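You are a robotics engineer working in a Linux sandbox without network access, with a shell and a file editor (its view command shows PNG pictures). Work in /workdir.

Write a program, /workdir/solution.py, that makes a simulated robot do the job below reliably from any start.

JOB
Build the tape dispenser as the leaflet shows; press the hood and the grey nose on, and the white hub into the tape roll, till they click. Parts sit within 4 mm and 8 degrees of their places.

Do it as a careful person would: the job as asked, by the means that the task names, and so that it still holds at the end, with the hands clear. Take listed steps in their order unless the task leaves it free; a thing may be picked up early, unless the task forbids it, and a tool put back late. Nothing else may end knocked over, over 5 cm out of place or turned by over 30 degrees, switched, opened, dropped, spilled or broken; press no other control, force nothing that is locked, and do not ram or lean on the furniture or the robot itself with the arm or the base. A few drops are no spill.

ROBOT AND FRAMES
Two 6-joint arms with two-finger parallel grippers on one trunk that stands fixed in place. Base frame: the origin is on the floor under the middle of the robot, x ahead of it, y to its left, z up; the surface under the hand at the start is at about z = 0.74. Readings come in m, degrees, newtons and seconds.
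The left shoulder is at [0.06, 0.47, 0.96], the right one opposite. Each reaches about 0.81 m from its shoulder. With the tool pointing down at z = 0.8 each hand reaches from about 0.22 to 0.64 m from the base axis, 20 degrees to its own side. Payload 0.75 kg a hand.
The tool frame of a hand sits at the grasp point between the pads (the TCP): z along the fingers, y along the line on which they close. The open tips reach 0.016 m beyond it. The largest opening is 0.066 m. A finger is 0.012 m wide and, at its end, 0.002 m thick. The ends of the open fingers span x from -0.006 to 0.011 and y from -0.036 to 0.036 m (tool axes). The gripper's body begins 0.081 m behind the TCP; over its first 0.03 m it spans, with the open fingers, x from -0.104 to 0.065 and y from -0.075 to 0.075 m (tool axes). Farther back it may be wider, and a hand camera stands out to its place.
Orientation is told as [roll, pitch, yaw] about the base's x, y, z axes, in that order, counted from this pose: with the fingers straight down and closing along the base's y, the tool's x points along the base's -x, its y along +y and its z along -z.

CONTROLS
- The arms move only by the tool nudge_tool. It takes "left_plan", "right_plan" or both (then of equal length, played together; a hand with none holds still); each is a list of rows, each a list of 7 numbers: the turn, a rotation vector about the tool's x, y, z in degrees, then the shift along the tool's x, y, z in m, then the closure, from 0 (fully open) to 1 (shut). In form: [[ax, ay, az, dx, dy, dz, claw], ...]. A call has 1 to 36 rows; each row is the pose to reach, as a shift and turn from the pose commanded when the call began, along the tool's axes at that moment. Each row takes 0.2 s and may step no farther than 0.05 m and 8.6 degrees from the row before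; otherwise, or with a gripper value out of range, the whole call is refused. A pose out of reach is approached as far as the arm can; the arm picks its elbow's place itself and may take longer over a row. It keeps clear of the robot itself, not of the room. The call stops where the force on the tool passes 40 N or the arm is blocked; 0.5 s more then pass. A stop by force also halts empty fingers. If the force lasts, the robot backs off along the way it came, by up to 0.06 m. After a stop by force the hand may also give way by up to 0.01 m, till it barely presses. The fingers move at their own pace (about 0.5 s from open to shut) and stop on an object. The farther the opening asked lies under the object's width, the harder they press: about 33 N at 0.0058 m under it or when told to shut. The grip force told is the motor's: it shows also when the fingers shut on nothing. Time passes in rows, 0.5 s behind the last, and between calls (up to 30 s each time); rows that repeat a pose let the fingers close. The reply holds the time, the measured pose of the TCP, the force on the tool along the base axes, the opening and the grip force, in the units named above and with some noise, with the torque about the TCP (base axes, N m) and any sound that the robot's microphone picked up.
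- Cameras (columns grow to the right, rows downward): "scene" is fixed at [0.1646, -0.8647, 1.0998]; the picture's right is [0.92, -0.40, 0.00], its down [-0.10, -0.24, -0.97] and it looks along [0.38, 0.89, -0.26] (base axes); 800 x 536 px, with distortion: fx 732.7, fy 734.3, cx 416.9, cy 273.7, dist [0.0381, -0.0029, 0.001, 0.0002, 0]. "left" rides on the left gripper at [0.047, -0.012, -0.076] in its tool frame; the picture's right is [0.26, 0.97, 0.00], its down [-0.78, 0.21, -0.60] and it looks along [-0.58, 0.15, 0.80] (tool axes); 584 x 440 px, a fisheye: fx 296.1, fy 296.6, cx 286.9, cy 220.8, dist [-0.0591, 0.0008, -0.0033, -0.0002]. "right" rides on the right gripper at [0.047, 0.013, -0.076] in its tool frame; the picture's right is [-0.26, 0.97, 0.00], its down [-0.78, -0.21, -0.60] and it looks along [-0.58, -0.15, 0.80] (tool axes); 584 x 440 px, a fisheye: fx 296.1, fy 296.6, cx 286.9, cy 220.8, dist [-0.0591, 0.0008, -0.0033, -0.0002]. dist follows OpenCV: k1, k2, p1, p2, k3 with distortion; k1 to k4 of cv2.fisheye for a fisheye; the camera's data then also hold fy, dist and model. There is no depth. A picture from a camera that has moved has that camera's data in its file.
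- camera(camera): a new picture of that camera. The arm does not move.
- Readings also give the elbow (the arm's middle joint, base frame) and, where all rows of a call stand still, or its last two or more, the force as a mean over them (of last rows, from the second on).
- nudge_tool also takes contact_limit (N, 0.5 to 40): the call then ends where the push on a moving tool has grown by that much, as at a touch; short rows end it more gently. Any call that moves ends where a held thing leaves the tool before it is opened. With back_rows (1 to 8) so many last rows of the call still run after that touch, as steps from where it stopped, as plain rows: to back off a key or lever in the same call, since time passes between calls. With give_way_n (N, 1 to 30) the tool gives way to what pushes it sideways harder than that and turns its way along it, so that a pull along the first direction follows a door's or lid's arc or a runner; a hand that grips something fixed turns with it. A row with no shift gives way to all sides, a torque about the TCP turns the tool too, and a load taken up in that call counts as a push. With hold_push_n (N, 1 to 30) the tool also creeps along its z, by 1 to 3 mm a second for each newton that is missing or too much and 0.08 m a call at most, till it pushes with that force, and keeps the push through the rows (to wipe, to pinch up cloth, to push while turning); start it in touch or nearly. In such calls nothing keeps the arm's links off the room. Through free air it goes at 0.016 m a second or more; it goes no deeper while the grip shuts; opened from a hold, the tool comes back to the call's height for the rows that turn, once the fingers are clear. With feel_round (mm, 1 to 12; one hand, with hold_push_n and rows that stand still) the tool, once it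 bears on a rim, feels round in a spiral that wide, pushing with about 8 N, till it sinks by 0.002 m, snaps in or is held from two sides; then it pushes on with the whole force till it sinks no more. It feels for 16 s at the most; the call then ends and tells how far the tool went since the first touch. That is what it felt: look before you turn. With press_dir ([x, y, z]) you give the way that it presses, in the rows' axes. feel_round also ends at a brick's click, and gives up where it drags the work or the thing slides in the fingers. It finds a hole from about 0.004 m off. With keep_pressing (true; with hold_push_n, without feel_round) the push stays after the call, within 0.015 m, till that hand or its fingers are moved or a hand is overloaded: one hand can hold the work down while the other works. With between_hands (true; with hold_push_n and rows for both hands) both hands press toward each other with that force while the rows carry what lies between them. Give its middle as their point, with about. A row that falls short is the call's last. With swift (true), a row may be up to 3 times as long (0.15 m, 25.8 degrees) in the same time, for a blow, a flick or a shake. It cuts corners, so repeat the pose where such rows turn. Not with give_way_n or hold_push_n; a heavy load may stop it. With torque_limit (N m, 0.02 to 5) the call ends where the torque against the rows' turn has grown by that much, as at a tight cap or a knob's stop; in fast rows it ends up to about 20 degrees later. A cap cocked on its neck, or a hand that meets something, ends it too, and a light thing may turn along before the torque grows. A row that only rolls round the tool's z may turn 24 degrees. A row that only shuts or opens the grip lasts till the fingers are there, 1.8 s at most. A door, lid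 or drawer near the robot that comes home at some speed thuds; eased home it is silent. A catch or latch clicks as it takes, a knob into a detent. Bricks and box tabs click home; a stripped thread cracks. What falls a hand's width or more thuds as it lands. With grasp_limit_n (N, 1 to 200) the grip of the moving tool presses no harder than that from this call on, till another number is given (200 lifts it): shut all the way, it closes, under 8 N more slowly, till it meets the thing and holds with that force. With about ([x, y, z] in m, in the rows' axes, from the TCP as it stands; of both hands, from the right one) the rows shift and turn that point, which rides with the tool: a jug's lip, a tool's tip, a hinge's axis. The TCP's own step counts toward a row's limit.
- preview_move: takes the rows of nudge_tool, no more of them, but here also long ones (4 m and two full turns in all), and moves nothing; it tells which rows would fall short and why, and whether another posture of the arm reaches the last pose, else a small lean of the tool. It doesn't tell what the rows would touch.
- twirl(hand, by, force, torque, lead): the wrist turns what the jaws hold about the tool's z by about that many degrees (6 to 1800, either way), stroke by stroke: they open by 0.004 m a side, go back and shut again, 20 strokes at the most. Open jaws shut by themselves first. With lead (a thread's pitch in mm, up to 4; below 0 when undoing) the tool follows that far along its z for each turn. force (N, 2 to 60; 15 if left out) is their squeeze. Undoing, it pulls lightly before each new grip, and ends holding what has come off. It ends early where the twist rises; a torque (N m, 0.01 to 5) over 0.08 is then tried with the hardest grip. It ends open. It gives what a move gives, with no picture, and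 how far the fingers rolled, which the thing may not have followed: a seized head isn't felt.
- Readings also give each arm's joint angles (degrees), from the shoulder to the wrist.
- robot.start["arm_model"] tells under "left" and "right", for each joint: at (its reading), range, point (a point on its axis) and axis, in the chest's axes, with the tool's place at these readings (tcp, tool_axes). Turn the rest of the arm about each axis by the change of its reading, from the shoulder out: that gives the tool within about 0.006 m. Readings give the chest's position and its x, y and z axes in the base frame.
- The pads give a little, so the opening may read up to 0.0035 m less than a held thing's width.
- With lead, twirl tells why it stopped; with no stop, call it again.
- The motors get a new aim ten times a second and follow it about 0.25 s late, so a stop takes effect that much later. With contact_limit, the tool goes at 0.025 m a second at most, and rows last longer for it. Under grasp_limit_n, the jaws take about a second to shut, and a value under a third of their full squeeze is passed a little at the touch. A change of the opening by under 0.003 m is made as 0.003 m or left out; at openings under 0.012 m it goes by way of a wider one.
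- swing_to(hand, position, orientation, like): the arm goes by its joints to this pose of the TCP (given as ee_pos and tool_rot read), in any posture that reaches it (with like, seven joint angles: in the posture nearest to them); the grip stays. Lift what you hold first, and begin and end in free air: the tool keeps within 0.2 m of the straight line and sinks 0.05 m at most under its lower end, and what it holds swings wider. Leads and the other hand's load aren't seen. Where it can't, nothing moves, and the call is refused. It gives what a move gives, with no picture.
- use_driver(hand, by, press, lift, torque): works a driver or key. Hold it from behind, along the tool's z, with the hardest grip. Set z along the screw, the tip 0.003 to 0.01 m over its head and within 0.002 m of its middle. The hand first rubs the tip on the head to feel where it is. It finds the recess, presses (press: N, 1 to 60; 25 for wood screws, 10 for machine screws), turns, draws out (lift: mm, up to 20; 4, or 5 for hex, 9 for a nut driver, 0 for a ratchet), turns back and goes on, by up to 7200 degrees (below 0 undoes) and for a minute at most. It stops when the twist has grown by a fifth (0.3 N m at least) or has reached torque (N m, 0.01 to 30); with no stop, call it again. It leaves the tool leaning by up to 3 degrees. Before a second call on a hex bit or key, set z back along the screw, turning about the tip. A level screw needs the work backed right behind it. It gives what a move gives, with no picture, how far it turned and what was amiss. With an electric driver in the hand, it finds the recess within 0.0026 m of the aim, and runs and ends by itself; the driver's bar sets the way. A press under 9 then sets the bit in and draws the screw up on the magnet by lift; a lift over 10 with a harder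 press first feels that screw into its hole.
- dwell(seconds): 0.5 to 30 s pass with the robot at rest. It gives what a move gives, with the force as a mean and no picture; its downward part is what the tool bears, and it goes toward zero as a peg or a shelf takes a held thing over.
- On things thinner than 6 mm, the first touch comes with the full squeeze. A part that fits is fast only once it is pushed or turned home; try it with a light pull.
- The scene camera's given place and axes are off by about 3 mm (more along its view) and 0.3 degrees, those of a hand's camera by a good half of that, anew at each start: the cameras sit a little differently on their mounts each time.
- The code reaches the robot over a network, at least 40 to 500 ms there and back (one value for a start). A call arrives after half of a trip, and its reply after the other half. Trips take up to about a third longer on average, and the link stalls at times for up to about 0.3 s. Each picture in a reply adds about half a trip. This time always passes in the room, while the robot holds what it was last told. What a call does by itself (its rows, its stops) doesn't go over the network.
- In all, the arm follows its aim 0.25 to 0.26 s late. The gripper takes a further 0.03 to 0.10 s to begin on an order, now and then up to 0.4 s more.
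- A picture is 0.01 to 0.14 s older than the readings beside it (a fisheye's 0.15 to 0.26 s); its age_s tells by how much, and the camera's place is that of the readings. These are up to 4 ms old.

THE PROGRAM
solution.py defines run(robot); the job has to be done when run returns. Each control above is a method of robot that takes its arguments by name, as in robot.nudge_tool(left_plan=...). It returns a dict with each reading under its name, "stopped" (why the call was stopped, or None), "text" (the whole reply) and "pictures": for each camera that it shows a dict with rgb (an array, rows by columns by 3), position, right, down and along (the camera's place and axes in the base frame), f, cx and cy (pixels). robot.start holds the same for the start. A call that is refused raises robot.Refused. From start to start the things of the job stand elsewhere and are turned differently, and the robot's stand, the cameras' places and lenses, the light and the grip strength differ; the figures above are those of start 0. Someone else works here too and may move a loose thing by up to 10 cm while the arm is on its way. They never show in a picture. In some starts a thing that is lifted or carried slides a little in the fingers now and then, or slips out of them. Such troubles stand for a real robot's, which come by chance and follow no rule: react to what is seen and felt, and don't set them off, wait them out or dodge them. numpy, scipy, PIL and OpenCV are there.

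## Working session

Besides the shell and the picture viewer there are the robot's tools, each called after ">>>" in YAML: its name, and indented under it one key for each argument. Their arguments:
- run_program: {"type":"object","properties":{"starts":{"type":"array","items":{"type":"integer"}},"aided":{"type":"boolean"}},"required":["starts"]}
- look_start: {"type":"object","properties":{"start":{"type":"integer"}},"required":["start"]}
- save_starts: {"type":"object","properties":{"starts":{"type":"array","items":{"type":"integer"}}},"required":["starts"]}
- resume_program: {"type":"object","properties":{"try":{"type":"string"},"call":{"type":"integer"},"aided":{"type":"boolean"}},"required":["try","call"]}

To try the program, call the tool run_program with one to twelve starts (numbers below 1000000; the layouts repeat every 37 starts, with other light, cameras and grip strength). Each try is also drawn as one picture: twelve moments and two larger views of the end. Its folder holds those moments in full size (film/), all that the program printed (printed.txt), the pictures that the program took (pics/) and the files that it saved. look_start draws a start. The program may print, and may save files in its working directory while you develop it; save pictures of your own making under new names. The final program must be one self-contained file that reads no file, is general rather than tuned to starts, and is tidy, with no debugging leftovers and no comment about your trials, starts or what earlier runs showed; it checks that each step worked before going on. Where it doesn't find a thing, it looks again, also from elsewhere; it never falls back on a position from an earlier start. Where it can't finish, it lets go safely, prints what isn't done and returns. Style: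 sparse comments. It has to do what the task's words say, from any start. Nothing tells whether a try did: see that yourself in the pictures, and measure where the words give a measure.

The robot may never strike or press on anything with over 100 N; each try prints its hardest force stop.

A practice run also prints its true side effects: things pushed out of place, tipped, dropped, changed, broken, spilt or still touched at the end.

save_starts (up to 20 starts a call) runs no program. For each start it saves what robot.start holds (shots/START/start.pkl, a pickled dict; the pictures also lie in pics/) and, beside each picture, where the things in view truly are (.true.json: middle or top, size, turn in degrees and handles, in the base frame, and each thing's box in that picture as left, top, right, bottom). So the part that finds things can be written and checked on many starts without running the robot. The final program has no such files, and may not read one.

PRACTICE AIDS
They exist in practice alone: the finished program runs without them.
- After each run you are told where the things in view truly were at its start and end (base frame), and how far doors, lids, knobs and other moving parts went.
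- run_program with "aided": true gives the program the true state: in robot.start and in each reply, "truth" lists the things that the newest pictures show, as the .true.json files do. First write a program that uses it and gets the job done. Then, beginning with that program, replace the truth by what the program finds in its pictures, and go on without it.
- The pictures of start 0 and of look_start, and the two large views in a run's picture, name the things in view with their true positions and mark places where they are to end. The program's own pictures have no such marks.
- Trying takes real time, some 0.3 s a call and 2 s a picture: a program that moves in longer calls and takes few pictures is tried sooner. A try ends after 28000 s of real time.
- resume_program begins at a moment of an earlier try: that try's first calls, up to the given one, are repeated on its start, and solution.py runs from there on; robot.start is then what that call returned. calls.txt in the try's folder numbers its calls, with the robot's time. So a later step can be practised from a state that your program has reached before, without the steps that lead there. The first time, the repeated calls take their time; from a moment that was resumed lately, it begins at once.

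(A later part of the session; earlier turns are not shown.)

```bash
cd /workdir && cat src/j_job.py | head -520
```

```text
# ---------------------------------------------------------------- handling the parts

PRESSING = 33


class Hands:
    def __init__(self, bench, planner):
        self.bench, self.planner = bench, planner

    def confirm(self, part, view, lenience=1.0):
        """Corrects a part's pose by a new picture, which has to show it about where it was taken to be."""
        fit = self.bench.fit_part(part, part.pose, [view], spread((1.5, 1.5, 0.7), (1, 1, 2)))
        trace('  confirm', round(fit.quality, 2), fit.count, fmt(difference(fit.pose, part.pose, part.middle)), 'loc', round(view.fit.quality, 2))  # DEV
        if not view.located or fit.quality * lenience < part.kind.plainness:
            part.sure = False
            raise Trouble(f"the {part.name} is not where it was")
        part.pose = fit.pose

    def reach_for(self, arm, part, grasp, out):
        """Brings the open fingers round a part, from a little way out."""
        for attempt in range(3):
            tool = part.pose @ grasp.tool
            arm.approach(shifted(tool, out * 0.016), out)
            arm.glide(tool, 0.025)
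            self.bench.look(arm)
            miss = difference(inv(tool) @ arm.tool, HERE, TIP)
            trace('  at grasp', fmt(miss))  # DEV
            if np.abs(miss[:3]).max() < (1.5 + attempt) * MM:
                return
            arm.glide(shifted(tool, out * 0.03))
        raise Trouble(f"the {arm.side} hand does not get to the {part.name}")

    def close_on(self, arm, part, grasp):
        grip = inv(arm.tool) @ part.pose
        arm.set_gap(0)
        if not grasp.least - SQUEEZE < arm.gap < grasp.width + 3 * MM:
            part.sure = part.grip is not None
            raise Trouble(f"the fingers missed the {part.name}")
        # The pads centre the part and mostly square it up.
        settling = difference(inv(grasp.tool), grip, TIP) * (0, 1, 0, 0.7, 0, 0.7)
        grip, grasp = motion(settling, TIP) @ grip, copy.copy(grasp)
        if grasp.turn is not None:
            square = arm.gap < grasp.least + 0.5 * MM
            grip = motion(np.r_[0, 0, 0, grip[:3, :3] @ grasp.turn * (1 if square else 0.4)], TIP) @ grip
            grasp.width, grasp.turn = (grasp.least, None) if square else (arm.gap + MM, grasp.turn)
            trace('  askew', square, arm.gap)  # DEV
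        part.grip, part.grasp, arm.held = grip, grasp, part

    def pick(self, arm, part, grasp):
        self.planner.make_room(arm)
        tool = part.pose @ grasp.tool
        out = way_out(tool)
        part.failed.append((arm, grasp))
        self.planner.travel(arm, shifted(tool, out * 0.045), gap=self.planner.opening(part, grasp, tool, (14, 11, 9)))
        self.confirm(part, self.bench.look(arm))
        self.reach_for(arm, part, grasp, out)
        self.close_on(arm, part, grasp)
        self.watch(arm, (1.5, 0.6, 1.5), 1 if grasp.turn is None else 5)
        arm.glide(shifted(arm.tool, Z * 0.035), 0.05)
        self.watch(arm)
        part.failed.pop()

    def watch(self, arm, shift=0.4, turn=0.3):
        """Looks where the hand is and how its part sits in it."""
        part = arm.held
        if arm.has_lost:
            raise Trouble(f"the {part.name} has slipped out")
        self.bench.fit_grip(arm, self.bench.look(arm), shift, turn)
        part.pose = arm.tool @ part.grip

    def let_go(self, arm):
        part = arm.held
        part.pose, part.grip, arm.held = arm.tool @ part.grip, None, None
        arm.set_gap(self.planner.opening(part, part.grasp, arm.tool, (8, 6, 4.5)))
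        arm.glide(shifted(arm.tool, way_out(arm.tool) * 0.04), free=False)

    def set_down(self, arm, place):
        part = arm.held
        self.planner.travel(arm, shifted(place, Z * 0.02) @ inv(part.grip), CARRYING)
        self.watch(arm)
        arm.approach(shifted(place, Z * 0.004) @ inv(part.grip), Z)
        arm.glide(shifted(place, Z * -MM) @ inv(part.grip), 0.02, free=False)
        self.let_go(arm)
        part.pose = level(part.pose @ inv(place)) @ place
        self.confirm(part, self.bench.look(arm))

    def hand_over(self, giver, place, taker, grasp):
        part = giver.held
        self.planner.travel(giver, place @ inv(part.grip), CARRYING)
        self.watch(giver)
        tool = part.pose @ grasp.tool
        out = -tool[:3, 2]
        self.planner.travel(taker, shifted(tool, out * 0.05), gap=grasp.opening(24))
        for distance in (0.018, 0, None):
            view = self.bench.look(taker)
            fit = Fit([view], [(part.shape, part.pose)], self.bench.things() + view.others[:-1], spread(3, 2), part.middle, 2.5, 4)
            trace('  passing', round(fit.quality, 2), fit.count, fmt(difference(fit.move, HERE, part.middle)), 'loc', round(view.fit.quality, 2))  # DEV
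            if fit.quality < 0.35:
                raise Trouble(f"the {taker.side} hand does not see the {part.name}")
            part.pose = taker.tool @ taker.mount @ inv(view.pose) @ part.kind.spun_like(fit.move @ part.pose, part.pose)
            if distance is not None:
                taker.approach(shifted(part.pose @ grasp.tool, out * distance), out)
        given = part.grasp
        self.close_on(taker, part, grasp)
        giver.held = None
        giver.set_gap(given.opening(12))
        giver.glide(shifted(giver.tool, giver.tool[:3, 2] * -0.05))
        self.watch(taker, (1.5, 0.6, 1.5), 1.5)
        self.planner.park(giver)

    def hover(self, arm, seat, over):
        """Lines the part up just above its seat."""
        part = arm.held
        for attempt in range(6):
            arm.approach(over(seat.depth + 2.5 * MM), Z)
            self.watch(arm)
            aim, points = over(seat.depth) @ part.grip, part.shape.points
            low = apply(aim, points)[:, 2]
            foot = points[low < low.min() + 4 * MM]
            miss = (apply(part.pose, foot) - apply(part.kind.spun_like(aim, part.pose), foot))[:, :2]
            trace('  hover', fmt(seat.miss(part, part.pose)), 'foot', (np.abs(miss).max(0) * 1e3), 'servo', fmt(arm.last_miss)[:3])  # DEV
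            if np.abs(miss).max() < seat.play * (1 + attempt / 4):
                return

    def sink(self, arm, seat, over):
        """Lowers the part into its seat. Tells whether it went in."""
        part = arm.held

        def height():
            trace('  sunk', fmt(seat.miss(part, arm.tool @ part.grip)), arm.force, arm.heard)  # DEV
            return seat.miss(part, arm.tool @ part.grip)[2]

        # On the rim, the play in the joints makes the part seem some mm lower than it is.
        lowest = seat.drop - 0.5 * MM
        for depth in (6.5 * MM, 9 * MM):
            arm.glide(over(max(seat.depth - depth, lowest)), 0.02, free=False)
            if height() < seat.depth - 4.7 * MM:
                arm.glide(over(lowest), 0.02, free=False)
                break
            if height() > seat.depth + 1.5 * MM:
                return False
        else:
            arm.feel_round(8, 3)
        return arm.clicked or height() < seat.drop + 3.5 * MM

    def insert(self, arm, seat, goal):
        part, local = arm.held, inv(seat.host.pose) @ shifted(goal, -Z * seat.drop)

        def over(height):
            return shifted(seat.host.pose @ local, Z * height) @ inv(part.grip)

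        self.planner.travel(arm, over(seat.depth + 0.02), CARRYING)
        self.watch(arm)
        for _ in range(3):
            self.hover(arm, seat, over)
            arm.heard = ""
            if self.sink(arm, seat, over):
                break
            arm.glide(over(seat.depth + 0.024), free=False)
            arm.anchor()
            self.watch(arm, (1.5, 0.5, 1.5), (1, 3, 1))
        else:
            raise Misfit(f"the {part.name} does not go in")
        if seat.clicks:
            arm.press(PRESSING)
        part.clicked = arm.clicked
        self.let_go(arm)
        part.pose = seat.host.pose @ local
        self.confirm(part, self.bench.look(arm), 1.35)
        trace(' seated', fmt(seat.miss(part, part.pose)), part.clicked)  # DEV

    def push(self, part):
        """Presses a part home with the shut fingers."""
        arm, tool = self.planner.poke(part)
        self.planner.make_room(arm)
        self.planner.travel(arm, shifted(tool, Z * 0.03), gap=0)
        self.bench.look(arm)
        arm.approach(shifted(tool, Z * 0.004), Z)
        arm.heard = ""
        arm.glide(shifted(tool, Z * -MM), 0.02, free=False)
        arm.press(PRESSING + 4)
        part.clicked, part.pushes = arm.clicked, part.pushes + 1
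        arm.glide(shifted(arm.tool, Z * 0.035), free=False)
        self.confirm(part, self.bench.look(arm), 1.35)

    def recover(self):
        """Gets both hands clear of whatever they are at, and notes what has been lost."""
        for arm in self.bench.arms:
            part = arm.held
            if part:
                arm.set_gap(0)
            if part and arm.has_lost:
                print(f"The {part.name} has fallen.")
                part.pose, part.grip, part.sure, arm.held = arm.tool @ part.grip, None, False, None
                part.pose = self.bench.dropped(part, part.pose)
            with contextlib.suppress(Trouble):
                if not arm.held and not self.planner.is_clear(arm):
                    arm.set_gap(min(FULL_GAP, arm.gap + 8 * MM))
                    arm.glide(shifted(arm.tool, way_out(arm.tool) * 0.035), free=False)
        for arm in self.bench.arms:
            with contextlib.suppress(Trouble):
                if arm.held and arm.is_overtaxed:
                    self.planner.draw_in(arm)
                elif arm.held and not self.planner.is_clear(arm):
                    arm.glide(shifted(arm.tool, Z * 0.03), free=False)
            with contextlib.suppress(Trouble):
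                if arm.held:
                    self.watch(arm, 1, 2)

    def stand_down(self):
        """Lays down what the hands hold, and takes them away."""
        self.recover()
        for arm in sorted(self.bench.arms, key=lambda a: a.held is not None):
            with contextlib.suppress(Trouble):
                if arm.held:
                    self.set_down(arm, self.planner.aside(arm))
            with contextlib.suppress(Trouble):
                self.planner.park(arm)


# ---------------------------------------------------------------- the job

class Job:
    def __init__(self, robot):
        self.bench = bench = Bench(robot)
        self.planner = Planner(bench)
        self.finder, self.hands = Finder(bench, self.planner), Hands(bench, self.planner)
        base, hood = bench.base, bench.hood
        self.steps = [(bench.weights, [Seat(base, at(0, y, 24), 16, 1) for y in (-38, -70)]),
                      ([hood], [Seat(base, at(0, -54, 22), 20, 1, clicks=True)]),
                      ([bench.nose], [Seat(hood, at(0, -18, 38.5), 12, 0.7, clicks=True)]),
                      ([bench.roller], [Seat(hood, at(0, 16, 34.25), 10, 1.2, drop=2)]),
                      *[([plate], [Seat(base, at(x, 42, 47), 16, 0.6)]) for plate, x in zip(bench.plates, (19, -19))],
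                      ([bench.hub], [Seat(bench.roll, HERE, 14, 0.8, clicks=True)]),
                      ([bench.wheel], [Seat(base, at(0, 42, 75, QUARTER_Y), 16, 1)])]

    def settle(self, part, seat):
        """Finishes with a part that lies in its seat."""
        bench = self.bench
        if seat.clicks and not part.clicked and part.pushes < 2:
            return self.hands.push(part)
        home = seat.home(part, part.pose)
        part.pose, part.seat = level(part.pose @ inv(home)) @ home, seat
        if part is bench.hub:
            bench.wheel.pose, bench.wheel.sure = part.pose, True
            bench.parts = [p for p in bench.parts if p not in (bench.hub, bench.roll)] + [bench.wheel]
        else:
            bench.built.append(part)

    def advance(self, part, seats):
        """Takes the next step that brings a part nearer to a seat."""
        if not seats[0].host.sure:
            return self.finder.find(seats[0].host)
        if not part.sure:
            return self.finder.find(part, [seat.home(part, HERE if part.pose is None else part.pose) for seat in seats])
        for seat in seats:
            if part.grip is None and seat.holds(part, part.pose):
                return self.settle(part, seat)
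        goals = [(seat, shifted(goal, Z * seat.drop)) for seat in seats for goal in seat.goals(part)]
        legs = self.planner.route(part, [goal for _, goal in goals])
        arm, grasp, how, place = legs[0]
        if arm.held is not part:
            self.hands.pick(arm, part, grasp)
        elif how == "board":
            self.hands.set_down(arm, place)
        elif how == "air":
            self.hands.hand_over(arm, place, *legs[1][:2])
        else:
            self.hands.insert(arm, next(seat for seat, goal in goals if goal is place), place)

    def install(self, parts, seats):
        def nearness(p):
            return 9 if p.pose is None else -min(np.linalg.norm(p.middle - arm.shoulder) for arm in self.bench.arms)

        waiting = sorted((p for p in parts if not p.seat), key=nearness)
        for _ in range(30 * len(waiting)):
            part = waiting[0]
            try:
                self.advance(part, [seat for seat in seats if all(p.seat is not seat for p in parts)])
            except Trouble as trouble:
                print(f"Trying again, as {trouble}.")
                trace('TROUBLE', trouble)  # DEV
                self.hands.recover()
                if isinstance(trouble, NoRoute) or isinstance(trouble, Misfit) and part.kind.stands:
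                    self.hands.stand_down()
                    if part.grip is None:
                        part.sure, waiting = False, waiting[::-1]
            waiting = [p for p in waiting if not p.seat]
            if not waiting:
                return
        if waiting:
            raise Failure(f"the {waiting[0].name} could not be fitted")

    def review(self):
        """Looks the dispenser over. Tells whether all that shows is still in its place."""
        bench = self.bench
        views = self.finder.look_round(apply(bench.base.pose, np.array([0, -10, 60]) * MM), 0.22)
        for part in [p for p in bench.built if p.seat and p not in bench.weights]:
            fit = bench.fit_part(part, part.pose, views, spread(2, 2))
            trace(' review', part.name, round(fit.quality, 2), fit.count, fmt(part.seat.miss(part, fit.pose)))  # DEV
            if fit.count > 30 and (fit.quality < 0.7 * part.kind.plainness or not part.seat.holds(part, fit.pose)):
                part.seat, part.sure = None, False
                bench.built.remove(part)
        return not self.left_to_do()

    def left_to_do(self):
        return [f"{'pressing home' if part.seat else 'fitting'} the {part.name}" for parts, seats in self.steps for part in parts
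                if not part.seat or seats[0].clicks > part.clicked]

    def build(self):
        bench = self.bench
        self.finder.get_bearings()
        self.finder.take_stock([bench.hood, *bench.weights, bench.nose])
        for _ in range(2):
            for parts, seats in self.steps:
                self.install(parts, seats)
            if self.review():
                break


def run(robot):
    job = Job(robot)
    try:
        job.build()
    except Exception as reason:
        traceback.print_exc(file=sys.stdout)  # DEV
        print(f"Stopping, as {reason}.")
    job.hands.stand_down()
    left = job.left_to_do()
    print("Not done: " + ", ".join(left) + "." if left else "The tape dispenser is built.")
```

```bash
cd /workdir && cat src/f_parts.py && cat src/i_find.py
```

```text
# ---------------------------------------------------------------- parts and grasps

TIP = np.array([4.2, 0, 16.2]) * MM
FINGER_POINTS = [np.vstack([(P := f.solids[0].surface(3))[P[:, 2] > -8 * MM], f.solids[0].surface(7), f.solids[1].surface(12)]) for f in FINGERS]
BODY_POINTS = np.vstack([s.surface(16) for s in HAND.solids])
QUARTER_X, QUARTER_Y, HALF_X, HALF_Y, HALF_Z = (rot(axis * a * DEG) for axis, a in ((X, 90), (Y, 90), (X, 180), (Y, 180), (Z, 180)))
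UPRIGHT = np.eye(3)
LOOKALIKES = [UPRIGHT, QUARTER_X, QUARTER_Y, QUARTER_Y.T, rot(Z * 90 * DEG), HALF_X, HALF_Y]


def finger_points(gap):
    return np.vstack([P + Y * sign * gap / 2 for P, sign in zip(FINGER_POINTS, SIGNS)])


def spins(axis, step):
    return [rot(axis * a * DEG) for a in range(0, 360, step)]


class Grasp:
    """The tool's pose in a part's frame. The finger tips reach so many mm past the spot."""

    def __init__(self, spot, closing, approach, width, past, cost=0.0):
        R = np.array([np.cross(closing, approach), closing, approach]).T
        self.tool = pose((np.array(spot) + approach * past) * MM - R @ TIP, R)
        self.width = self.least = width * MM
        self.cost, self.turn = cost, None

    def moved_to(self, tool):
        other = copy.copy(self)
        other.tool = tool
        return other

    def askew(self, axis, angle, shape):
        """The same grasp with the hand turned about an axis through the part, so that the pads meet it at an angle."""
        other = self.moved_to(pose(R=rot(axis * angle)) @ self.tool)
        other.width, other.least = np.ptp(shape.points @ other.tool[:3, 1]), self.width
        other.cost, other.turn = self.cost + 2 + (angle / (12 * DEG)) ** 2, axis * angle
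        return other

    def opening(self, room=14):
        return min(self.width + room * MM, FULL_GAP)


def across(closing, width, spots, pasts=((6, 0),), cost=0.0, step=10):
    """Grasps on two parallel faces, from all round."""
    first = np.roll(closing, 1)
    return [Grasp(spot, sign * closing, R @ first, width, past, cost + more)
            for spot in spots for past, more in pasts for R in spins(closing, step) for sign in SIGNS]


def by_corners(size, inset, cost):
    """Shallow grasps on a block, with the finger tips only so far inside its nearest edges."""
    return [Grasp(-np.clip(2.5 * approach, -1, 1) * (np.array(size) / 2 - inset), sign * closing, approach, closing @ size, 0, cost)
            for closing in (X, Y, Z) for approach in (R @ rot(closing * 5 * DEG) @ np.roll(closing, 1) for R in spins(closing, 10)) for sign in SIGNS]


def round_rod(axis, width, spot, past, leans, step):
    """Grasps on a rod, leaning by so many degrees from its axis."""
    first = np.roll(axis, 1)
    return [Grasp(spot, R @ first, -rot(R @ first * lean * DEG) @ axis, width, past, cost) for R in spins(axis, step) for lean, cost in leans]


def by_slopes(side, lean, sign):
    """A grasp on the two sloping edges of a side plate that lies flat."""
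    grasp = Grasp((side * (1.2 - 5 * abs(np.sin(lean))), 0, 0), sign * Y, side * rot(Y * side * lean) @ X, 52, 0, 3)
    P = apply(grasp.tool, FINGERS[0].solids[0].surface(1))
    grasp.tool[2, 3] += 25 * MM - P[np.abs(P[:, 0]) < 3 * MM, 2].min()
    grasp.least = 46 * MM
    return grasp


class Kind:
    """A shape with its grasps, the turns that leave it the same, and the ways in which it can lie.
    Its plainness is how well it should fit a picture; its twist, by how many degrees a picture may have it turn in the fingers."""

    def __init__(self, shape, paint, grasps, same, rests, stands=0, axis=None, load=0.0, plainness=0.45, twist=12):
        self.shape, self.paint, self.same, self.rests, self.stands, self.axis = shape, paint, same, rests, rests[:stands], axis
        self.load, self.plainness, self.twist = load, plainness, twist
        self.grasps = [g for g in grasps if shape.distance(apply(g.tool, finger_points(g.width + 4 * MM)), 2 * MM).min() > 0.5 * MM]
        self.middle = (shape.points.min(0) + shape.points.max(0)) / 2
        self.radius = np.linalg.norm(shape.points - self.middle, axis=1).max()
        self.thickness = np.ptp(shape.points, axis=0).min()

    def sketches(self, poses):
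        """Some of its outer edges, at each of the poses."""
        edges, hull = self.shape.edges, ConvexHull(self.shape.points).equations
        outer = (edges[:, :3] @ hull[:, :3].T + hull[:, 3]).max(1) > -1.5 * MM
        edges = edges[outer & ((edges[:, 6:9] * edges[:, 9:12]).sum(1) < 0.9)]
        edges = edges[np.linspace(0, len(edges) - 1, 40).astype(int)]
        return [np.c_[apply(T, edges[:, :3]), (edges[:, 3:12].reshape(-1, 3) @ T[:3, :3].T).reshape(-1, 9)].astype(np.float32) for T in poses]

    def tumbles(self):
        """Poses with its middle at the origin, turned in all ways that differ."""
        turns = random_turns(4000)
        return [pose(-R @ self.middle, R) for R in turns[np.einsum("nij,sji->ns", turns, self.same).argmax(1) == 0]]

    def lying(self, R, x, y, floor):
        """Its pose with its middle over a place, turned by R and resting on a level floor."""
        place = np.array([x, y, 0]) - R @ self.middle
        place[2] = floor - (self.shape.points @ R[2]).min()
        return pose(place, R)

    def turn_between(self, A, B):
        return min(np.linalg.norm(rotvec(A[:3, :3] @ R @ B[:3, :3].T)) for R in self.same)

    def spun_like(self, T, other):
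        """A round part's pose, turned about its axis to be nearest to another."""
        if self.axis is None:
            return T
        a, b = np.roll(self.axis, 1), np.roll(self.axis, 2)
        R = T[:3, :3].T @ other[:3, :3]
        return T @ pose(R=rot(self.axis * np.arctan2(b @ R @ a - a @ R @ b, a @ R @ a + b @ R @ b)))


def kinds():
    either = ((6, 0), (2.5, 0.7))
    axle = [grasp for end in (Z, -Z) for grasp in round_rod(end, 5.8, 21 * end, 3.8, [(0, 0), (12, 0.3), (-12, 0.3), (24, 1), (-24, 1)], 20)]
    rim = [Grasp(R @ (33, 0, 1.3), sign * Z, -R @ X, 16.6, 6) for R in spins(Z, 10) for sign in SIGNS]
    barrel = [grasp for a in range(40, 141, 10) for depth, more in ((4, 0), (2.3, 0.8))
              for grasp in round_rod(X, 14, (0, 0, 0), (depth - 3.5 * abs(np.cos(a * DEG))) / np.sin(a * DEG), [(a, abs(a - 90) / 60 + more)], 10)]
    slopes = [by_slopes(side, lean * DEG, sign) for side in SIGNS for lean in range(-40, 51, 10) for sign in SIGNS]
    return dict(
        base=Kind(BASE, BLUE, [], [UPRIGHT], []),
        weight=Kind(WEIGHT, IRON, across(X, 40, [(0, 0, 9), (0, 0, -9)]) + across(Y, 24, [(0, 0, 9), (0, 0, -9)], cost=0.3)
                    + across(Z, 36, [(0, 0, 0)], cost=0.3) + by_corners((40, 24, 36), 9, 1.5),
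                    [UPRIGHT, HALF_X, HALF_Y, HALF_Z], [(UPRIGHT, 180), (QUARTER_X, 180), (QUARTER_Y, 180)], 2, load=2.6),
        hood=Kind(HOOD, BLUE, across(X, 48, [(0, 0, 14)]) + across(X, 48, [(0, -12, 14), (0, 12, 14)], cost=0.8),
                  [UPRIGHT], [(UPRIGHT, 360)], 1),
        nose=Kind(NOSE, GREY, across(X, 24.8, [(0, 0, 2)], either) + across(Y, 16.9, [(0, 0, 2)], either, cost=0.3) + across(Z, 25, [(0, 0, 0)], either, cost=1),
                  [UPRIGHT, HALF_Z], [(QUARTER_X, 360), (UPRIGHT, 180), (QUARTER_Y, 360), (HALF_X, 180)], 2, plainness=0.35, twist=3),
        roller=Kind(ROLLER, YELLOW, barrel, [R @ flip for R in spins(X, 10) for flip in (UPRIGHT, HALF_Z)], [(UPRIGHT, 180)], axis=X),
        plate=Kind(PLATE, BLUE, across(X, 6, [(0, 0, 14)]) + across(X, 6, [(0, y, 12) for y in (-14, 14)], cost=0.4)
                   + across(X, 6, [(0, y, 0) for y in (-26, 26)], cost=1.2) + slopes, [UPRIGHT, HALF_Z], [(QUARTER_Y, 360)]),
        hub=Kind(HUB, WHITE, axle, spins(Z, 20), [(rot(X * a * DEG), 360) for a in (31, 155)], axis=Z),
        roll=Kind(ROLL, TAPE, [], [R @ flip for R in spins(Z, 20) for flip in (UPRIGHT, HALF_X)], [(UPRIGHT, 1)], axis=Z),
        wheel=Kind(WHEEL, WHITE, axle + rim, spins(Z, 10), [(rot(X * a * DEG), 360) for a in (24, 90, 156)], axis=Z, load=0.8))


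class Part:
    """Its pose in the work frame is None while unknown. Its grip is its pose in the tool that holds it."""

    def __init__(self, name, kind, place=None):
        self.name, self.kind, self.shape, self.pose = name, kind, kind.shape, place
        self.grip = self.grasp = self.seat = None
        self.sure, self.clicked, self.pushes, self.failed = place is not None, False, 0, []

    @property
    def middle(self):
        return apply(self.pose, self.kind.middle)


class Seat:
    """A part's place on its host. The part comes from above, over the last mm of depth with so many mm of play.
    It may be left to drop the very last mm."""

    def __init__(self, host, place, depth, play, clicks=False, drop=0):
        self.host, self.place, self.depth, self.play, self.clicks, self.drop = host, place, depth * MM, play * MM, clicks, drop * MM

    def goals(self, part):
        return [self.host.pose @ self.place @ pose(R=R) for R in part.kind.same]

    def home(self, part, place):
        """The pose in this seat that is most like another."""
        return part.kind.spun_like(min(self.goals(part), key=lambda T: -np.trace(T[:3, :3].T @ place[:3, :3])), place)

    def miss(self, part, place):
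        home = self.home(part, place)
        return difference(place, home, apply(home, part.kind.middle))

    def holds(self, part, place):
        """Whether the part lies in here at that pose, though it may have yet to click."""
        miss, room = self.miss(part, place), 0.6 * self.depth if self.clicks and not part.clicked else 3 * MM
        return np.hypot(*miss[:2]) < 3 * MM and abs(miss[2]) < room and np.linalg.norm(miss[3:]) < 6 * DEG


# ---------------------------------------------------------------- looking for things

CONVINCING = 0.85
CLEAR_LEAD = 0.15


class Failure(Exception):
    """The job can't go on."""


class Finder:
    def __init__(self, bench, planner):
        self.robot, self.bench, self.planner, self.views = bench.robot, bench, planner, []

    def get_bearings(self):
        """Finds the board and the leaflet, and how each arm and its camera truly stand."""
        robot, bench = self.robot, self.bench
        scene = View(robot.start["pictures"]["scene"])
        origin = bench.find_board(scene)
        arms = [Arm(robot, side, HERE if origin is None else origin) for side in PARKED]
        hidden = origin is None
        if hidden:
            for arm in arms:
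                arm.swing(arm.chain.solve(PARKED[arm.side]))
            scene = View(robot.camera(camera="scene")["pictures"]["scene"])
            origin = bench.find_board(scene)
        if origin is None:
            raise Failure("the work board is not in sight")
        bench.arms, bench.scene, self.views = arms, scene, [scene]
        bench.furniture = [(PLATFORM, inv(origin)), (NEIGHBOURS, HERE)]
        for arm in arms:
            arm.to_work = inv(origin)
        for arm in arms:
            view = arm.picture() if hidden else arm.place_view(View(robot.start["pictures"][arm.side]))
            bench.align_camera(arm, [view])
            view.pose = arm.tool @ arm.mount
            self.views += [view] * bench.locate(arm, view)
        scene.others = bench.clutter()
        bench.find_leaflet(self.views)
        for arm in arms:
            arm.swing(arm.chain.solve(PARKED[arm.side]))

    def look_from(self, arm, tool):
        self.planner.make_room(arm)
        self.planner.travel(arm, tool, gap=FULL_GAP)
        view = self.bench.look(arm)
        return [view] * view.located

    def look_round(self, place, distance, across=None, turn=0.0):
        """Pictures of a place from two sides."""
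        arm = min(self.bench.arms, key=lambda a: np.linalg.norm(a.shoulder - place))
        self.planner.make_room(arm)
        outward, views = unit((place - arm.shoulder) * (1, 1, 0)), []
        across = about_z(turn) @ (np.cross(Z, outward) if across is None else across)
        for sign in SIGNS:
            tool = self.planner.viewpoint(arm, place, distance, sign * 0.7 * across + 0.2 * outward - Z)
            views += [] if tool is None else self.look_from(arm, tool)
        return views

    def survey(self, near=None):
        """Takes picture after picture, each from where most of the table is yet unseen. Yields how much that was."""
        bench, last = self.bench, None
        P = bench.floor_grid(20)[0]
        wanted = 0.25 + 0.75 * (BOARD.distance(P, 0.1) < 0.07)
        if near is not None:
            wanted += 10 * np.exp(-((P - near)[:, :2] ** 2).sum(1) / 0.1 ** 2)
        wanted *= np.all([shape.distance(apply(inv(T), P)) > 0 for shape, T in bench.furniture], axis=0) / wanted.sum()
        views = list(self.views)
        for _ in range(14):
            for view in views:
                wanted *= 0.3 ** bench.sight(view, P)
            options = [(*self.planner.lookout(arm, P, wanted), arm) for arm in bench.arms]
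            tool, gain, last = max(options, key=lambda option: option[1] * (1.5 if option[2] is last else 1))
            if tool is None:
                return
            views = self.look_from(last, tool)
            self.views += views
            trace('survey', last.side, round(gain, 3), round(wanted.sum(), 3), len(views))  # DEV
            yield gain

    def candidates(self, part):
        fits = [self.bench.identify(part, place, self.views) for place in self.bench.suspects(part, self.views, 3)]
        trace(part.name, 'candidates', [(round(f.score, 2), round(f.quality, 2), (apply(f.pose, part.kind.middle) * 1e3).round()) for f in fits if f])  # DEV
        return sorted((f for f in fits if f and f.score > 0.65 * CONVINCING), key=lambda f: -f.score)

    def take_stock(self, parts):
        bench = self.bench
        for gain in self.survey():
            if gain < 0.035:
                break
        for arm in bench.arms:
            bench.align_camera(arm, [view for view in self.views if view.arm is arm])
        if not bench.leaflet_gap(np.zeros(3)):
            bench.find_leaflet(self.views)
        for part in parts:
            part.pose = next((fit.pose for fit in self.candidates(part)), None)

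    def inspect(self, part, guesses=(), turn=0.0):
        """Looks at the place of a part from near by. Tells whether it is there."""
        bench, place = self.bench, part.middle
        lengthwise = part.pose[:3, 2] if part is bench.nose and abs(part.pose[2, 2]) < 0.7 else None
        views = self.look_round(place, 0.125 + part.kind.radius, lengthwise, turn)
        if views and bench.leaflet_gap(place) < part.kind.radius:
            bench.find_leaflet(views)
        fit = bench.identify(part, place, views, [part.pose, *guesses])
        trace(' inspect', part.name, len(views), fit and (round(fit.score, 2), round(fit.lead, 2), round(fit.quality, 2), fit.count, fmt(difference(fit.pose, part.pose, place))))  # DEV
        if fit and fit.score > 0.65 * CONVINCING and fit.lead < CLEAR_LEAD:
            views += self.look_round(place, 0.125 + part.kind.radius, lengthwise, turn + 90 * DEG)
            fit = bench.identify(part, place, views, [fit.pose, part.pose, *guesses])
            trace(' again', part.name, len(views), fit and (round(fit.score, 2), round(fit.lead, 2), round(fit.quality, 2), fit.count, fmt(difference(fit.pose, part.pose, place))))  # DEV
        expected = fit and any(np.linalg.norm(apply(fit.pose, part.kind.middle) - apply(T, part.kind.middle)) < 3 * MM for T in (part.pose, *guesses))
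        part.sure = fit is not None and (fit.score > CONVINCING or fit.quality > (0.36 if expected else 0.55))
        part.pose = fit.pose if part.sure else None
        self.views += views
        return part.sure

    def search(self, part, near, guesses):
        """Looks farther and farther round a place, till something is much like the part."""
        tried = []
        for _ in itertools.chain([None], self.survey(near)):
            for fit in self.candidates(part)[:2]:
                if fit.score > CONVINCING:
                    part.pose = fit.pose
                    return
                if all(np.linalg.norm(place - fit.pose[:3, 3]) > 8 * MM for place in tried):
                    part.pose = fit.pose
                    tried.append(fit.pose[:3, 3])
                    if self.inspect(part, guesses):
                        return

    def find(self, part, guesses=()):
        """Looks for a part where it was last, then elsewhere, till it is sure."""
        for attempt in range(5):
            self.views, near = [], None if part.pose is None else part.middle
            if near is None or not self.inspect(part, guesses, attempt * 60 * DEG):
                self.views.append(self.bench.look_on())
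                self.search(part, near, guesses)
            if part.sure:
                return
        raise Failure(f"the {part.name} is not to be found")
```

```bash
cd /workdir && cat src/h_plan.py
```

```text
# ---------------------------------------------------------------- planning

SAFE = 0.02
CARRYING = 0.12
HARDEST = 16
PARKED = {"left": pose((0.27, 0.47, 1.02), DOWN), "right": pose((0.27, -0.47, 1.02), DOWN)}


def arm_room(arm, q, things, cloud):
    """The room around the forearm and the points that ride with the tool."""
    tool = arm.tool_at(q)
    places = apply(arm.to_work, arm.chain.links(q)[1])
    bones = np.vstack([np.linspace(places[2], places[3], 9), np.linspace(places[3], tool[:3, 3], 7)[:2]])
    return min(nearest(apply(tool, cloud), things, SAFE), nearest(bones, things, SAFE + 0.04) - 0.04)


class Planner:
    def __init__(self, bench):
        self.bench, self.rng = bench, np.random.default_rng(0)

    def obstacles(self, arm, *without):
        return self.bench.things(*without) + self.bench.clutter(arm)

    def cloud(self, arm):
        load = [apply(arm.held.grip, arm.held.shape.edges[::6, :3])] if arm.held else []
        return np.vstack([BODY_POINTS, finger_points(arm.gap)[::3], *load])

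    def path(self, arm, goal):
        """Joint angles to pass on the way to others: straight if that is clear, else over the top."""
        things, cloud, start = self.obstacles(arm), self.cloud(arm), arm.q
        ends = [(arm.tool_at(q)[:3, 3], arm_room(arm, q, things, cloud)) for q in (start, goal)]
        tried = []
        for lift, fold in ((0, 0), (2, 0), (4, 0), (6.5, 0), (9, 0), (12, 0), (16, 0), (14, 0.6), (24, 0.3), (30, 0.7), (45, 0.7)):
            raised = np.array([0, -lift * (1 + fold), lift * fold * 1.2, 0, 0, 0]) * DEG
            points = [start + raised, goal + raised, goal] if lift else [goal]
            worst = 0.0
            for a, b in zip([start, *points], points):
                for q in np.linspace(a, b, 2 + int(np.abs((b - a) * [1, 1, 0.8, 0.4, 0.4, 0.25]).sum() / (2.5 * DEG)))[1:]:
                    here = arm.tool_at(q)[:3, 3]
                    need = min(SAFE, *(room - MM + 0.25 * np.linalg.norm(here - end) for end, room in ends))
                    worst = min(worst, arm_room(arm, q, things, cloud) - need + 1e-6)
                    if worst < -0.015:
                        break
            if worst == 0:
                return points
            tried.append((worst, -lift, points))
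        worst, _, points = max(tried, key=lambda t: t[:2])
        if worst < -0.012:
            raise Trouble(f"there is no clear way for the {arm.side} arm")
        return points

    def travel(self, arm, T, speed=0.18, gap=None):
        goal = arm.solve(T)
        if not arm.chain.slack(goal) > DEG:
            raise Trouble(f"the {arm.side} arm can't reach that far")
        arm.anchor()
        for q in self.path(arm, goal):
            arm.follow([q], speed, gap=gap)

    def draw_in(self, arm):
        """Lifts a load that is too much for the shoulder at full stretch: by the elbow, then with the wrist bent inward."""
        arm.anchor()
        arm.pace, things, cloud, start = 1.0, self.obstacles(arm), self.cloud(arm), arm.q
        elbow = np.clip(arm.chain.crook + 14 * DEG, start[2] - 20 * DEG, start[2] - DEG)
        bent = np.array([start[0], start[1] - 0.7 * DEG, elbow, 0, 195 * DEG - start[1] - elbow, start[5]])
        first, *rest = start + (bent - start) * np.linspace(0.2, 1, 9)[:, None] ** np.array([1, 1, 0.5, 2, 2, 1])
        sweep = [first, *itertools.takewhile(lambda q: arm_room(arm, q, things, cloud) > SAFE / 2, rest)]
        arm.follow([*sweep, sweep[-1] - np.array([0, 8, 1, 0, 0, 0]) * DEG], CARRYING, free=False)

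    def park(self, arm):
        place = arm.to_work @ PARKED[arm.side]
        if np.linalg.norm(arm.tool[:3, 3] - place[:3, 3]) > 0.06:
            self.travel(arm, place, 0.22)

    def make_room(self, arm):
        for other in self.bench.arms:
            if other is not arm:
                self.park(other)

    def is_clear(self, arm):
        return arm_room(arm, arm.q, self.obstacles(arm), self.cloud(arm)) > 0.6 * SAFE

    def opening(self, part, grasp, tool, margins):
        """How far the fingers can be open at a part: by one of so many mm more than its width."""
        def merit(margin):
            return nearest(apply(tool, finger_points(grasp.opening(margin))), self.bench.things(part), 3 * MM) + 0.3 * margin * MM

        return grasp.opening(max(margins, key=merit))

    def route(self, part, goals):
        """Legs of: arm, grasp, how the part is left, and where."""
        for ease, askew in ((1, False),) if part.grip is not None else ((0, False), (1, False), (0, True), (1, True)):
            route = Route(self.bench, part, goals, ease, askew)
            if route.legs:
                trace(part.name, 'route %.1f' % route.cost, ease, [(a.side, round(g.width * 1e3), g.turn is not None, h, round(np.degrees(np.arccos(-(T @ g.tool)[2, 2])))) for a, g, h, T in route.legs])  # DEV
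                return route.legs
        raise NoRoute(f"the {part.name} is out of reach")

    def aside(self, arm):
        """A free place on the board at which the arm can put its part down as it is."""
        part = arm.held
        spots, rooms = self.bench.free_spots(part)
        spots, turned = spots[rooms > min(0.012, rooms.max() - MM)], (arm.tool @ part.grip)[:3, :3]
        places = np.array([part.kind.lying(R @ turned, *spot[:2], 0) for spot in spots for R in spins(Z, 30)])
        costs = arm.strain(places @ inv(part.grip), 1)
        if not np.isfinite(costs.min()):
            raise Trouble(f"there is no place for the {part.name}")
        return places[costs.argmin()]

    def poke(self, part):
        """An arm and a pose of its tool, with the shut fingers on the middle of the part's top."""
        top = apply(part.pose, Z * (1 - cast(Z, -Z[None], [(part.shape, HERE)])[0][0]))
        leans = [(0, UPRIGHT)] + [(a, rot(R @ X * a * DEG)) for a in (10, 20, 30, 40, 50) for R in spins(Z, 30)]
        tilts, turns = (np.array(v) for v in zip(*((a, lean @ R @ DOWN) for a, lean in leans for R in spins(Z, 30))))
        tips = np.array([(-0.8, 0, 16.2), (4.2, 0, 16.3), (9.2, 0, 16.2)]) * MM
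        tools = np.array([pose(top - R @ tips[(tips @ R[2]).argmin()], R) for R in turns])
        costs = np.array([arm.strain(tools) + (tilts / 25) ** 2 for arm in self.bench.arms])
        for a, k in zip(*np.unravel_index(np.argsort(costs, axis=None)[:150], costs.shape)):
            arm, tool, things = self.bench.arms[a], shifted(tools[k], Z * 4 * MM), self.bench.things() + self.bench.furniture
            if costs[a, k] < HARDEST and nearest(apply(tool, finger_points(0)), things, SAFE) > 3 * MM:
                if arm_room(arm, arm.solve(tool), things, BODY_POINTS) > 0.7 * SAFE:
                    return arm, tools[k]
        raise Trouble(f"no hand can press on the {part.name}")

    def first_clear(self, arm, tools, costs):
        things, cloud = self.obstacles(arm), self.cloud(arm)
        for k in np.argsort(costs)[:60]:
            if np.isfinite(costs[k]) and arm_room(arm, arm.solve(tools[k]), things, cloud) > 0.9 * SAFE:
                return k
        return None

    def viewpoint(self, arm, target, distance, direction):
        """A clear pose of the tool from which its camera sees the target about along a direction, or None."""
        leans = [(0, 0)] + [(a, b) for a in (12, 24, 36, 48) for b in range(0, 360, 45)]
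        direction, first = unit(direction), unit(np.cross(direction, Y + 0.01 * X))
        sights = [rot(rot(direction * bearing * DEG) @ first * lean * DEG) @ direction for lean, bearing in leans]
        tools = np.vstack([camera_poses(target - along * distance, along) for along in sights]) @ inv(arm.mount)
        costs = np.repeat([(lean / 25) ** 2 for lean, _ in leans], len(tools) // len(leans)) + arm.strain(tools)
        k = self.first_clear(arm, tools, costs + 0.3 * np.nan_to_num(np.abs(arm.solve(tools) - arm.q).sum(1)))
        return None if k is None else tools[k]

    def lookout(self, arm, places, wanted):
        """The clear pose of the tool that shows most of the wanted places on the table, and how much."""
        lens, offset = arm.lens, self.rng.uniform(-35, 35, 3) * (1, 1, 0)
        eyes = (np.array([(x, y, 250) for x in (-190, -120, -50, 20) for y in range(-360, 330, 70)]) + offset) * MM
        cameras = np.vstack([camera_poses(eye, unit(unit((eye - arm.shoulder) * (1, 1, 0)) * 0.3 - Z)) for eye in eyes])
        strain = arm.strain(cameras @ inv(arm.mount))
        cameras, strain = cameras[strain < 2], strain[strain < 2]
        lens.pose, lens.hiding = HERE, fingers(FULL_GAP, inv(arm.mount))
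        grid = np.mgrid[:lens.size[1]:4, :lens.size[0]:4][::-1].transpose(1, 2, 0).astype(float)
        free = np.zeros(grid.shape[:2], np.float32)
        free[lens.covers(grid)] = lens.meets(grid[lens.covers(grid)], [])[2] == ANY
        seen_from = (places - cameras[:, None, :3, 3]) @ cameras[:, :3, :3]
        uv = lens.project(seen_from)
        shown = lens.sample(uv / 4, cv2.erode(free, np.ones((7, 7)))) * lens.covers(uv, 20) * lens.sharpness(np.linalg.norm(seen_from, axis=2))
        gains = shown @ wanted
        k = self.first_clear(arm, cameras @ inv(arm.mount), -gains / (1 + 0.1 * strain))
        return (None, 0.0) if k is None else (cameras[k] @ inv(arm.mount), gains[k])


def camera_poses(eye, along):
    """Poses of a hand's camera, all round its line of sight, which passes a little above the finger tips."""
    right = unit(np.cross(along, Y + 0.01 * X))
    camera = pose(eye, np.array([right, np.cross(along, right), along]).T)
    return np.array([camera @ pose(R=R @ rot(X * -8 * DEG)) for R in spins(Z, 20)])


def way_out(tool):
    """The direction in which open fingers come to a part and leave it: between back and up."""
    up = Z - tool[:3, 1] * tool[2, 1]
    return unit(up - tool[:3, 2])


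class Route:
    """The cheapest chain of holds that brings a part to one of its goals: at once, by setting it down, or by a hand-over.
    With an ease of 1 it makes do with less room."""

    def __init__(self, bench, part, goals, ease=0, askew=False):
        self.bench, self.part, self.ease, arms = bench, part, ease, bench.arms
        self.checked, self.things = {}, bench.things(part) + bench.furniture
        self.cost, self.legs = np.inf, []
        holder = next((arm for arm in arms if arm.held is part), None)
        self.set_grasps(part.kind.grasps + ([part.grasp.moved_to(inv(part.grip))] if holder else self.turned_grasps() if askew else []))
        own = np.array([grasp.cost for _, grasp in self.holds])
        special = np.tile(np.arange(len(self.grasps)) >= len(part.kind.grasps), len(arms))
        if holder:
            first = np.where(special & [arm is holder for arm, _ in self.holds], 0.0, np.inf)
        else:
            first = self.verified(np.array([part.pose]), 2.5 * MM)[0] + own
            first += [4 * sum(arm is a and np.abs(grasp.tool - g.tool).max() < 0.3 for a, g in part.failed) for arm, grasp in self.holds]
        if np.isfinite(first.min()):
            square = np.array([grasp.turn is None for _, grasp in self.holds])
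            last = self.verified(np.array(goals), 0.8 * MM, square) + self.drawbacks(np.array(goals))
            if np.isfinite(last.min()):
                self.search(first, last, goals, np.where(special, np.inf, own))

    def set_grasps(self, grasps):
        self.grasps, self.tools = grasps, np.array([grasp.tool for grasp in grasps]).reshape(-1, 4, 4)
        self.holds = [(arm, grasp) for arm in self.bench.arms for grasp in grasps]

    def turned_grasps(self):
        """Grasps that meet a part askew, for one that can't be reached squarely."""
        place, shape = self.part.pose, self.part.shape
        self.set_grasps([g.askew(place[2, :3], a * DEG, shape) for g in self.part.kind.grasps for a in (-33, -24, -16, -8, 8, 16, 24, 33)
                         if abs(place[2, :3] @ g.tool[:3, 1]) < 0.45 and place[2, :3] @ g.tool[:3, 2] < -0.3])
        costs = np.min(np.split(self.strains(np.array([place]))[0], len(self.bench.arms)), axis=0)
        return [g for g, cost in zip(self.grasps, costs) if cost < HARDEST and g.width < FULL_GAP - 6 * MM
                and shape.distance(apply(g.tool, finger_points(g.opening(8))), 2 * MM).min() > MM]

    def drawbacks(self, goals):
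        """A camera that looks straight down tells best how the part stands over its seat, and a short way is the safest."""
        sight = (goals[:, None, 2, :3] * (self.tools[:, :3, :3] @ unit([-47, 0, 86]))).sum(-1)
        ways = [np.abs(arm.solve(goals[:, None] @ self.tools) - arm.solve(self.part.pose @ self.tools)).sum(-1) for arm in self.bench.arms]
        return np.hstack([1.5 * (1 + sight) + 0.15 * np.nan_to_num(way) for way in ways])

    def strains(self, places, rise=0.035):
        """The cost of each hold with the part at each place."""
        tools = places[:, None] @ self.tools
        raised = tools.copy()
        raised[..., 2, 3] += rise
        tips = tools[..., 2, 3] + tools[..., 2, :3] @ TIP - np.abs(tools[..., 2, 1]) * np.array([g.opening(8) for g in self.grasps]) / 2
        under = np.where(tips < np.array([apply(T, self.part.shape.points)[:, 2].min() for T in places])[:, None] - 8 * MM, np.inf, 0)
        return np.hstack([np.maximum(arm.strain(tools, self.ease), arm.strain(raised, self.ease)) + (under if rise else 0) for arm in self.bench.arms])

    def tightness(self, place, h, least):
        """The cost of having little room for a hold; infinite with less than the least."""
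        arm, grasp = self.holds[h]
        tool = place @ grasp.tool
        key = (arm.side, least, round(grasp.width, 4), (np.rint(tool[:3] * (300, 300, 300, 2000)) + 0.0).tobytes())
        if key not in self.checked:
            cloud = np.vstack([finger_points(grasp.opening(9 if least > MM else 3)), finger_points(grasp.width)[::2]])
            rooms, least, body = [np.inf, np.inf], least - self.ease * MM, (6 - 2.5 * self.ease) * MM
            for back in (0, 0.015, 0.04):
                T = shifted(tool, way_out(tool) * back)
                q = arm.solve(T)
                rooms[0] = min(rooms[0], nearest(apply(T, cloud), self.things, 8 * MM))
                rooms[1] = min(rooms[1], arm_room(arm, q, self.things, BODY_POINTS) if rooms[0] > least and np.isfinite(q[1]) else 0)
                if rooms[1] < body:
                    break
            self.checked[key] = np.inf if rooms[1] < body else 2 * (1 - (rooms[0] - least) / (8 * MM - least)) ** 3 + (2 - 2 * rooms[1] / SAFE) ** 2
        return self.checked[key]

    def verified(self, places, least, allowed=True):
        costs = np.where(allowed, self.strains(places), np.inf)
        for s, h in np.argwhere(costs < HARDEST):
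            costs[s, h] += self.tightness(places[s], h, least)
        return np.where(costs < HARDEST, costs, np.inf)

    def set_down_places(self):
        kind, chosen = self.part.kind, []
        spots, rooms = self.bench.free_spots(self.part)
        reaches = [np.linalg.norm(spots - arm.shoulder, axis=1) for arm in self.bench.arms]
        for reach in (*reaches, np.maximum(*reaches)):
            merit = np.where(rooms > 0.012, 5 * rooms - np.abs(reach - 0.5) - 0.2 * np.linalg.norm(spots - self.part.pose[:3, 3], axis=1), -np.inf)
            chosen += peaks(merit, spots, 0.07, 2)
        return [kind.lying(about_z(a * DEG) @ R @ same, *spots[k, :2], 0) for k in set(chosen) for R, period in kind.stands
                for same in kind.same for a in range(0, period, 15)]

    def hand_over_places(self):
        middles = np.random.default_rng(1).uniform((0.33, -0.1, 0.87), (0.47, 0.1, 0.96), (700, 3))
        return [pose(p, R) for p, R in zip(apply(self.bench.arms[0].to_work, middles), random_turns(700))]

    def hands_agree(self, h1, h2):
        g1, g2 = self.holds[h1][1], self.holds[h2][1]
        cloud = apply(inv(g1.tool) @ g2.tool, np.vstack([BODY_POINTS, finger_points(g2.opening())]))
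        return nearest(cloud, fingers(g1.opening(8)), 0.01) > 0.008 and nearest(cloud, [(HAND, HERE)], 0.03) > 0.025

    def search(self, first, last, goals, own):
        closing = last.min(0)
        if (first + closing).min() < 5:
            h = (first + closing).argmin()
            self.cost, self.legs = (first + closing)[h], [(*self.holds[h], "seat", goals[last[:, h].argmin()])]
            return
        places = {"board": self.set_down_places(), "air": self.hand_over_places() if self.part.kind.radius > 0.04 else []}
        costs = {how: self.strains(np.array(P), 0.035 * (how == "board")) for how, P in places.items() if P}
        side = np.array([arm.side for arm, _ in self.holds])
        tips, along = (np.tile(v, (len(self.bench.arms), 1)) for v in (self.tools[:, :3, :3] @ TIP + self.tools[:, :3, 3], self.tools[:, :3, 2]))
        pair = None if "air" not in costs else np.where((side[:, None] != side) & (along @ along.T < 0.3) & (np.linalg.norm(tips[:, None] - tips, axis=2) > 0.025), 1 + along @ along.T, np.inf)
        paid = set()
        for _ in range(300):
            levels, links = [first], []
            for _ in range(2):
                level, link = self.transfers(levels[-1], costs, pair, closing)
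                levels, links = levels + [level + own], links + [link]
            n, h = np.unravel_index((levels + closing).argmin(), (3, len(first)))
            total, legs, sound = levels[n][h] + closing[h], [(*self.holds[h], "seat", goals[last[:, h].argmin()])], True
            if not np.isfinite(total):
                return
            for link in links[:n][::-1]:
                how, s, before = link[h]
                for k in (before, h):
                    if (how, s, k) not in paid:
                        paid.add((how, s, k))
                        extra = self.tightness(places[how][s], k, 2.5 * MM)
                        costs[how][s, k] += extra
                        sound &= extra < 1
                if how == "air" and not self.hands_agree(before, h):
                    pair[before, h], sound = np.inf, False
                h, legs = before, [(*self.holds[before], how, places[how][s])] + legs
            if sound:
                self.cost, self.legs = total, legs
                return

    @staticmethod
    def transfers(level, costs, pair, closing):
        """The cost of getting to each hold by one more change of grip, and how."""
        best, link = np.full(len(level), np.inf), {}
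        for how, C in costs.items():
            if how == "board":
                givers = (level + C).argmin(1)
                options = [(givers, (level + C).min(1)[:, None] + C + 3)]
            else:
                promising = {*np.argsort(level)[:6], *np.argsort(level + (pair + closing).min(1))[:8]}
                options = [(np.full(len(C), h), level[h] + C[:, h, None] + C + pair[h] + 4) for h in promising if np.isfinite(level[h])]
            for givers, table in options:
                stations, values = table.argmin(0), table.min(0)
                for h in np.flatnonzero(values < best):
                    best[h], link[h] = values[h], (how, stations[h], givers[stations[h]])
        return best, link
```

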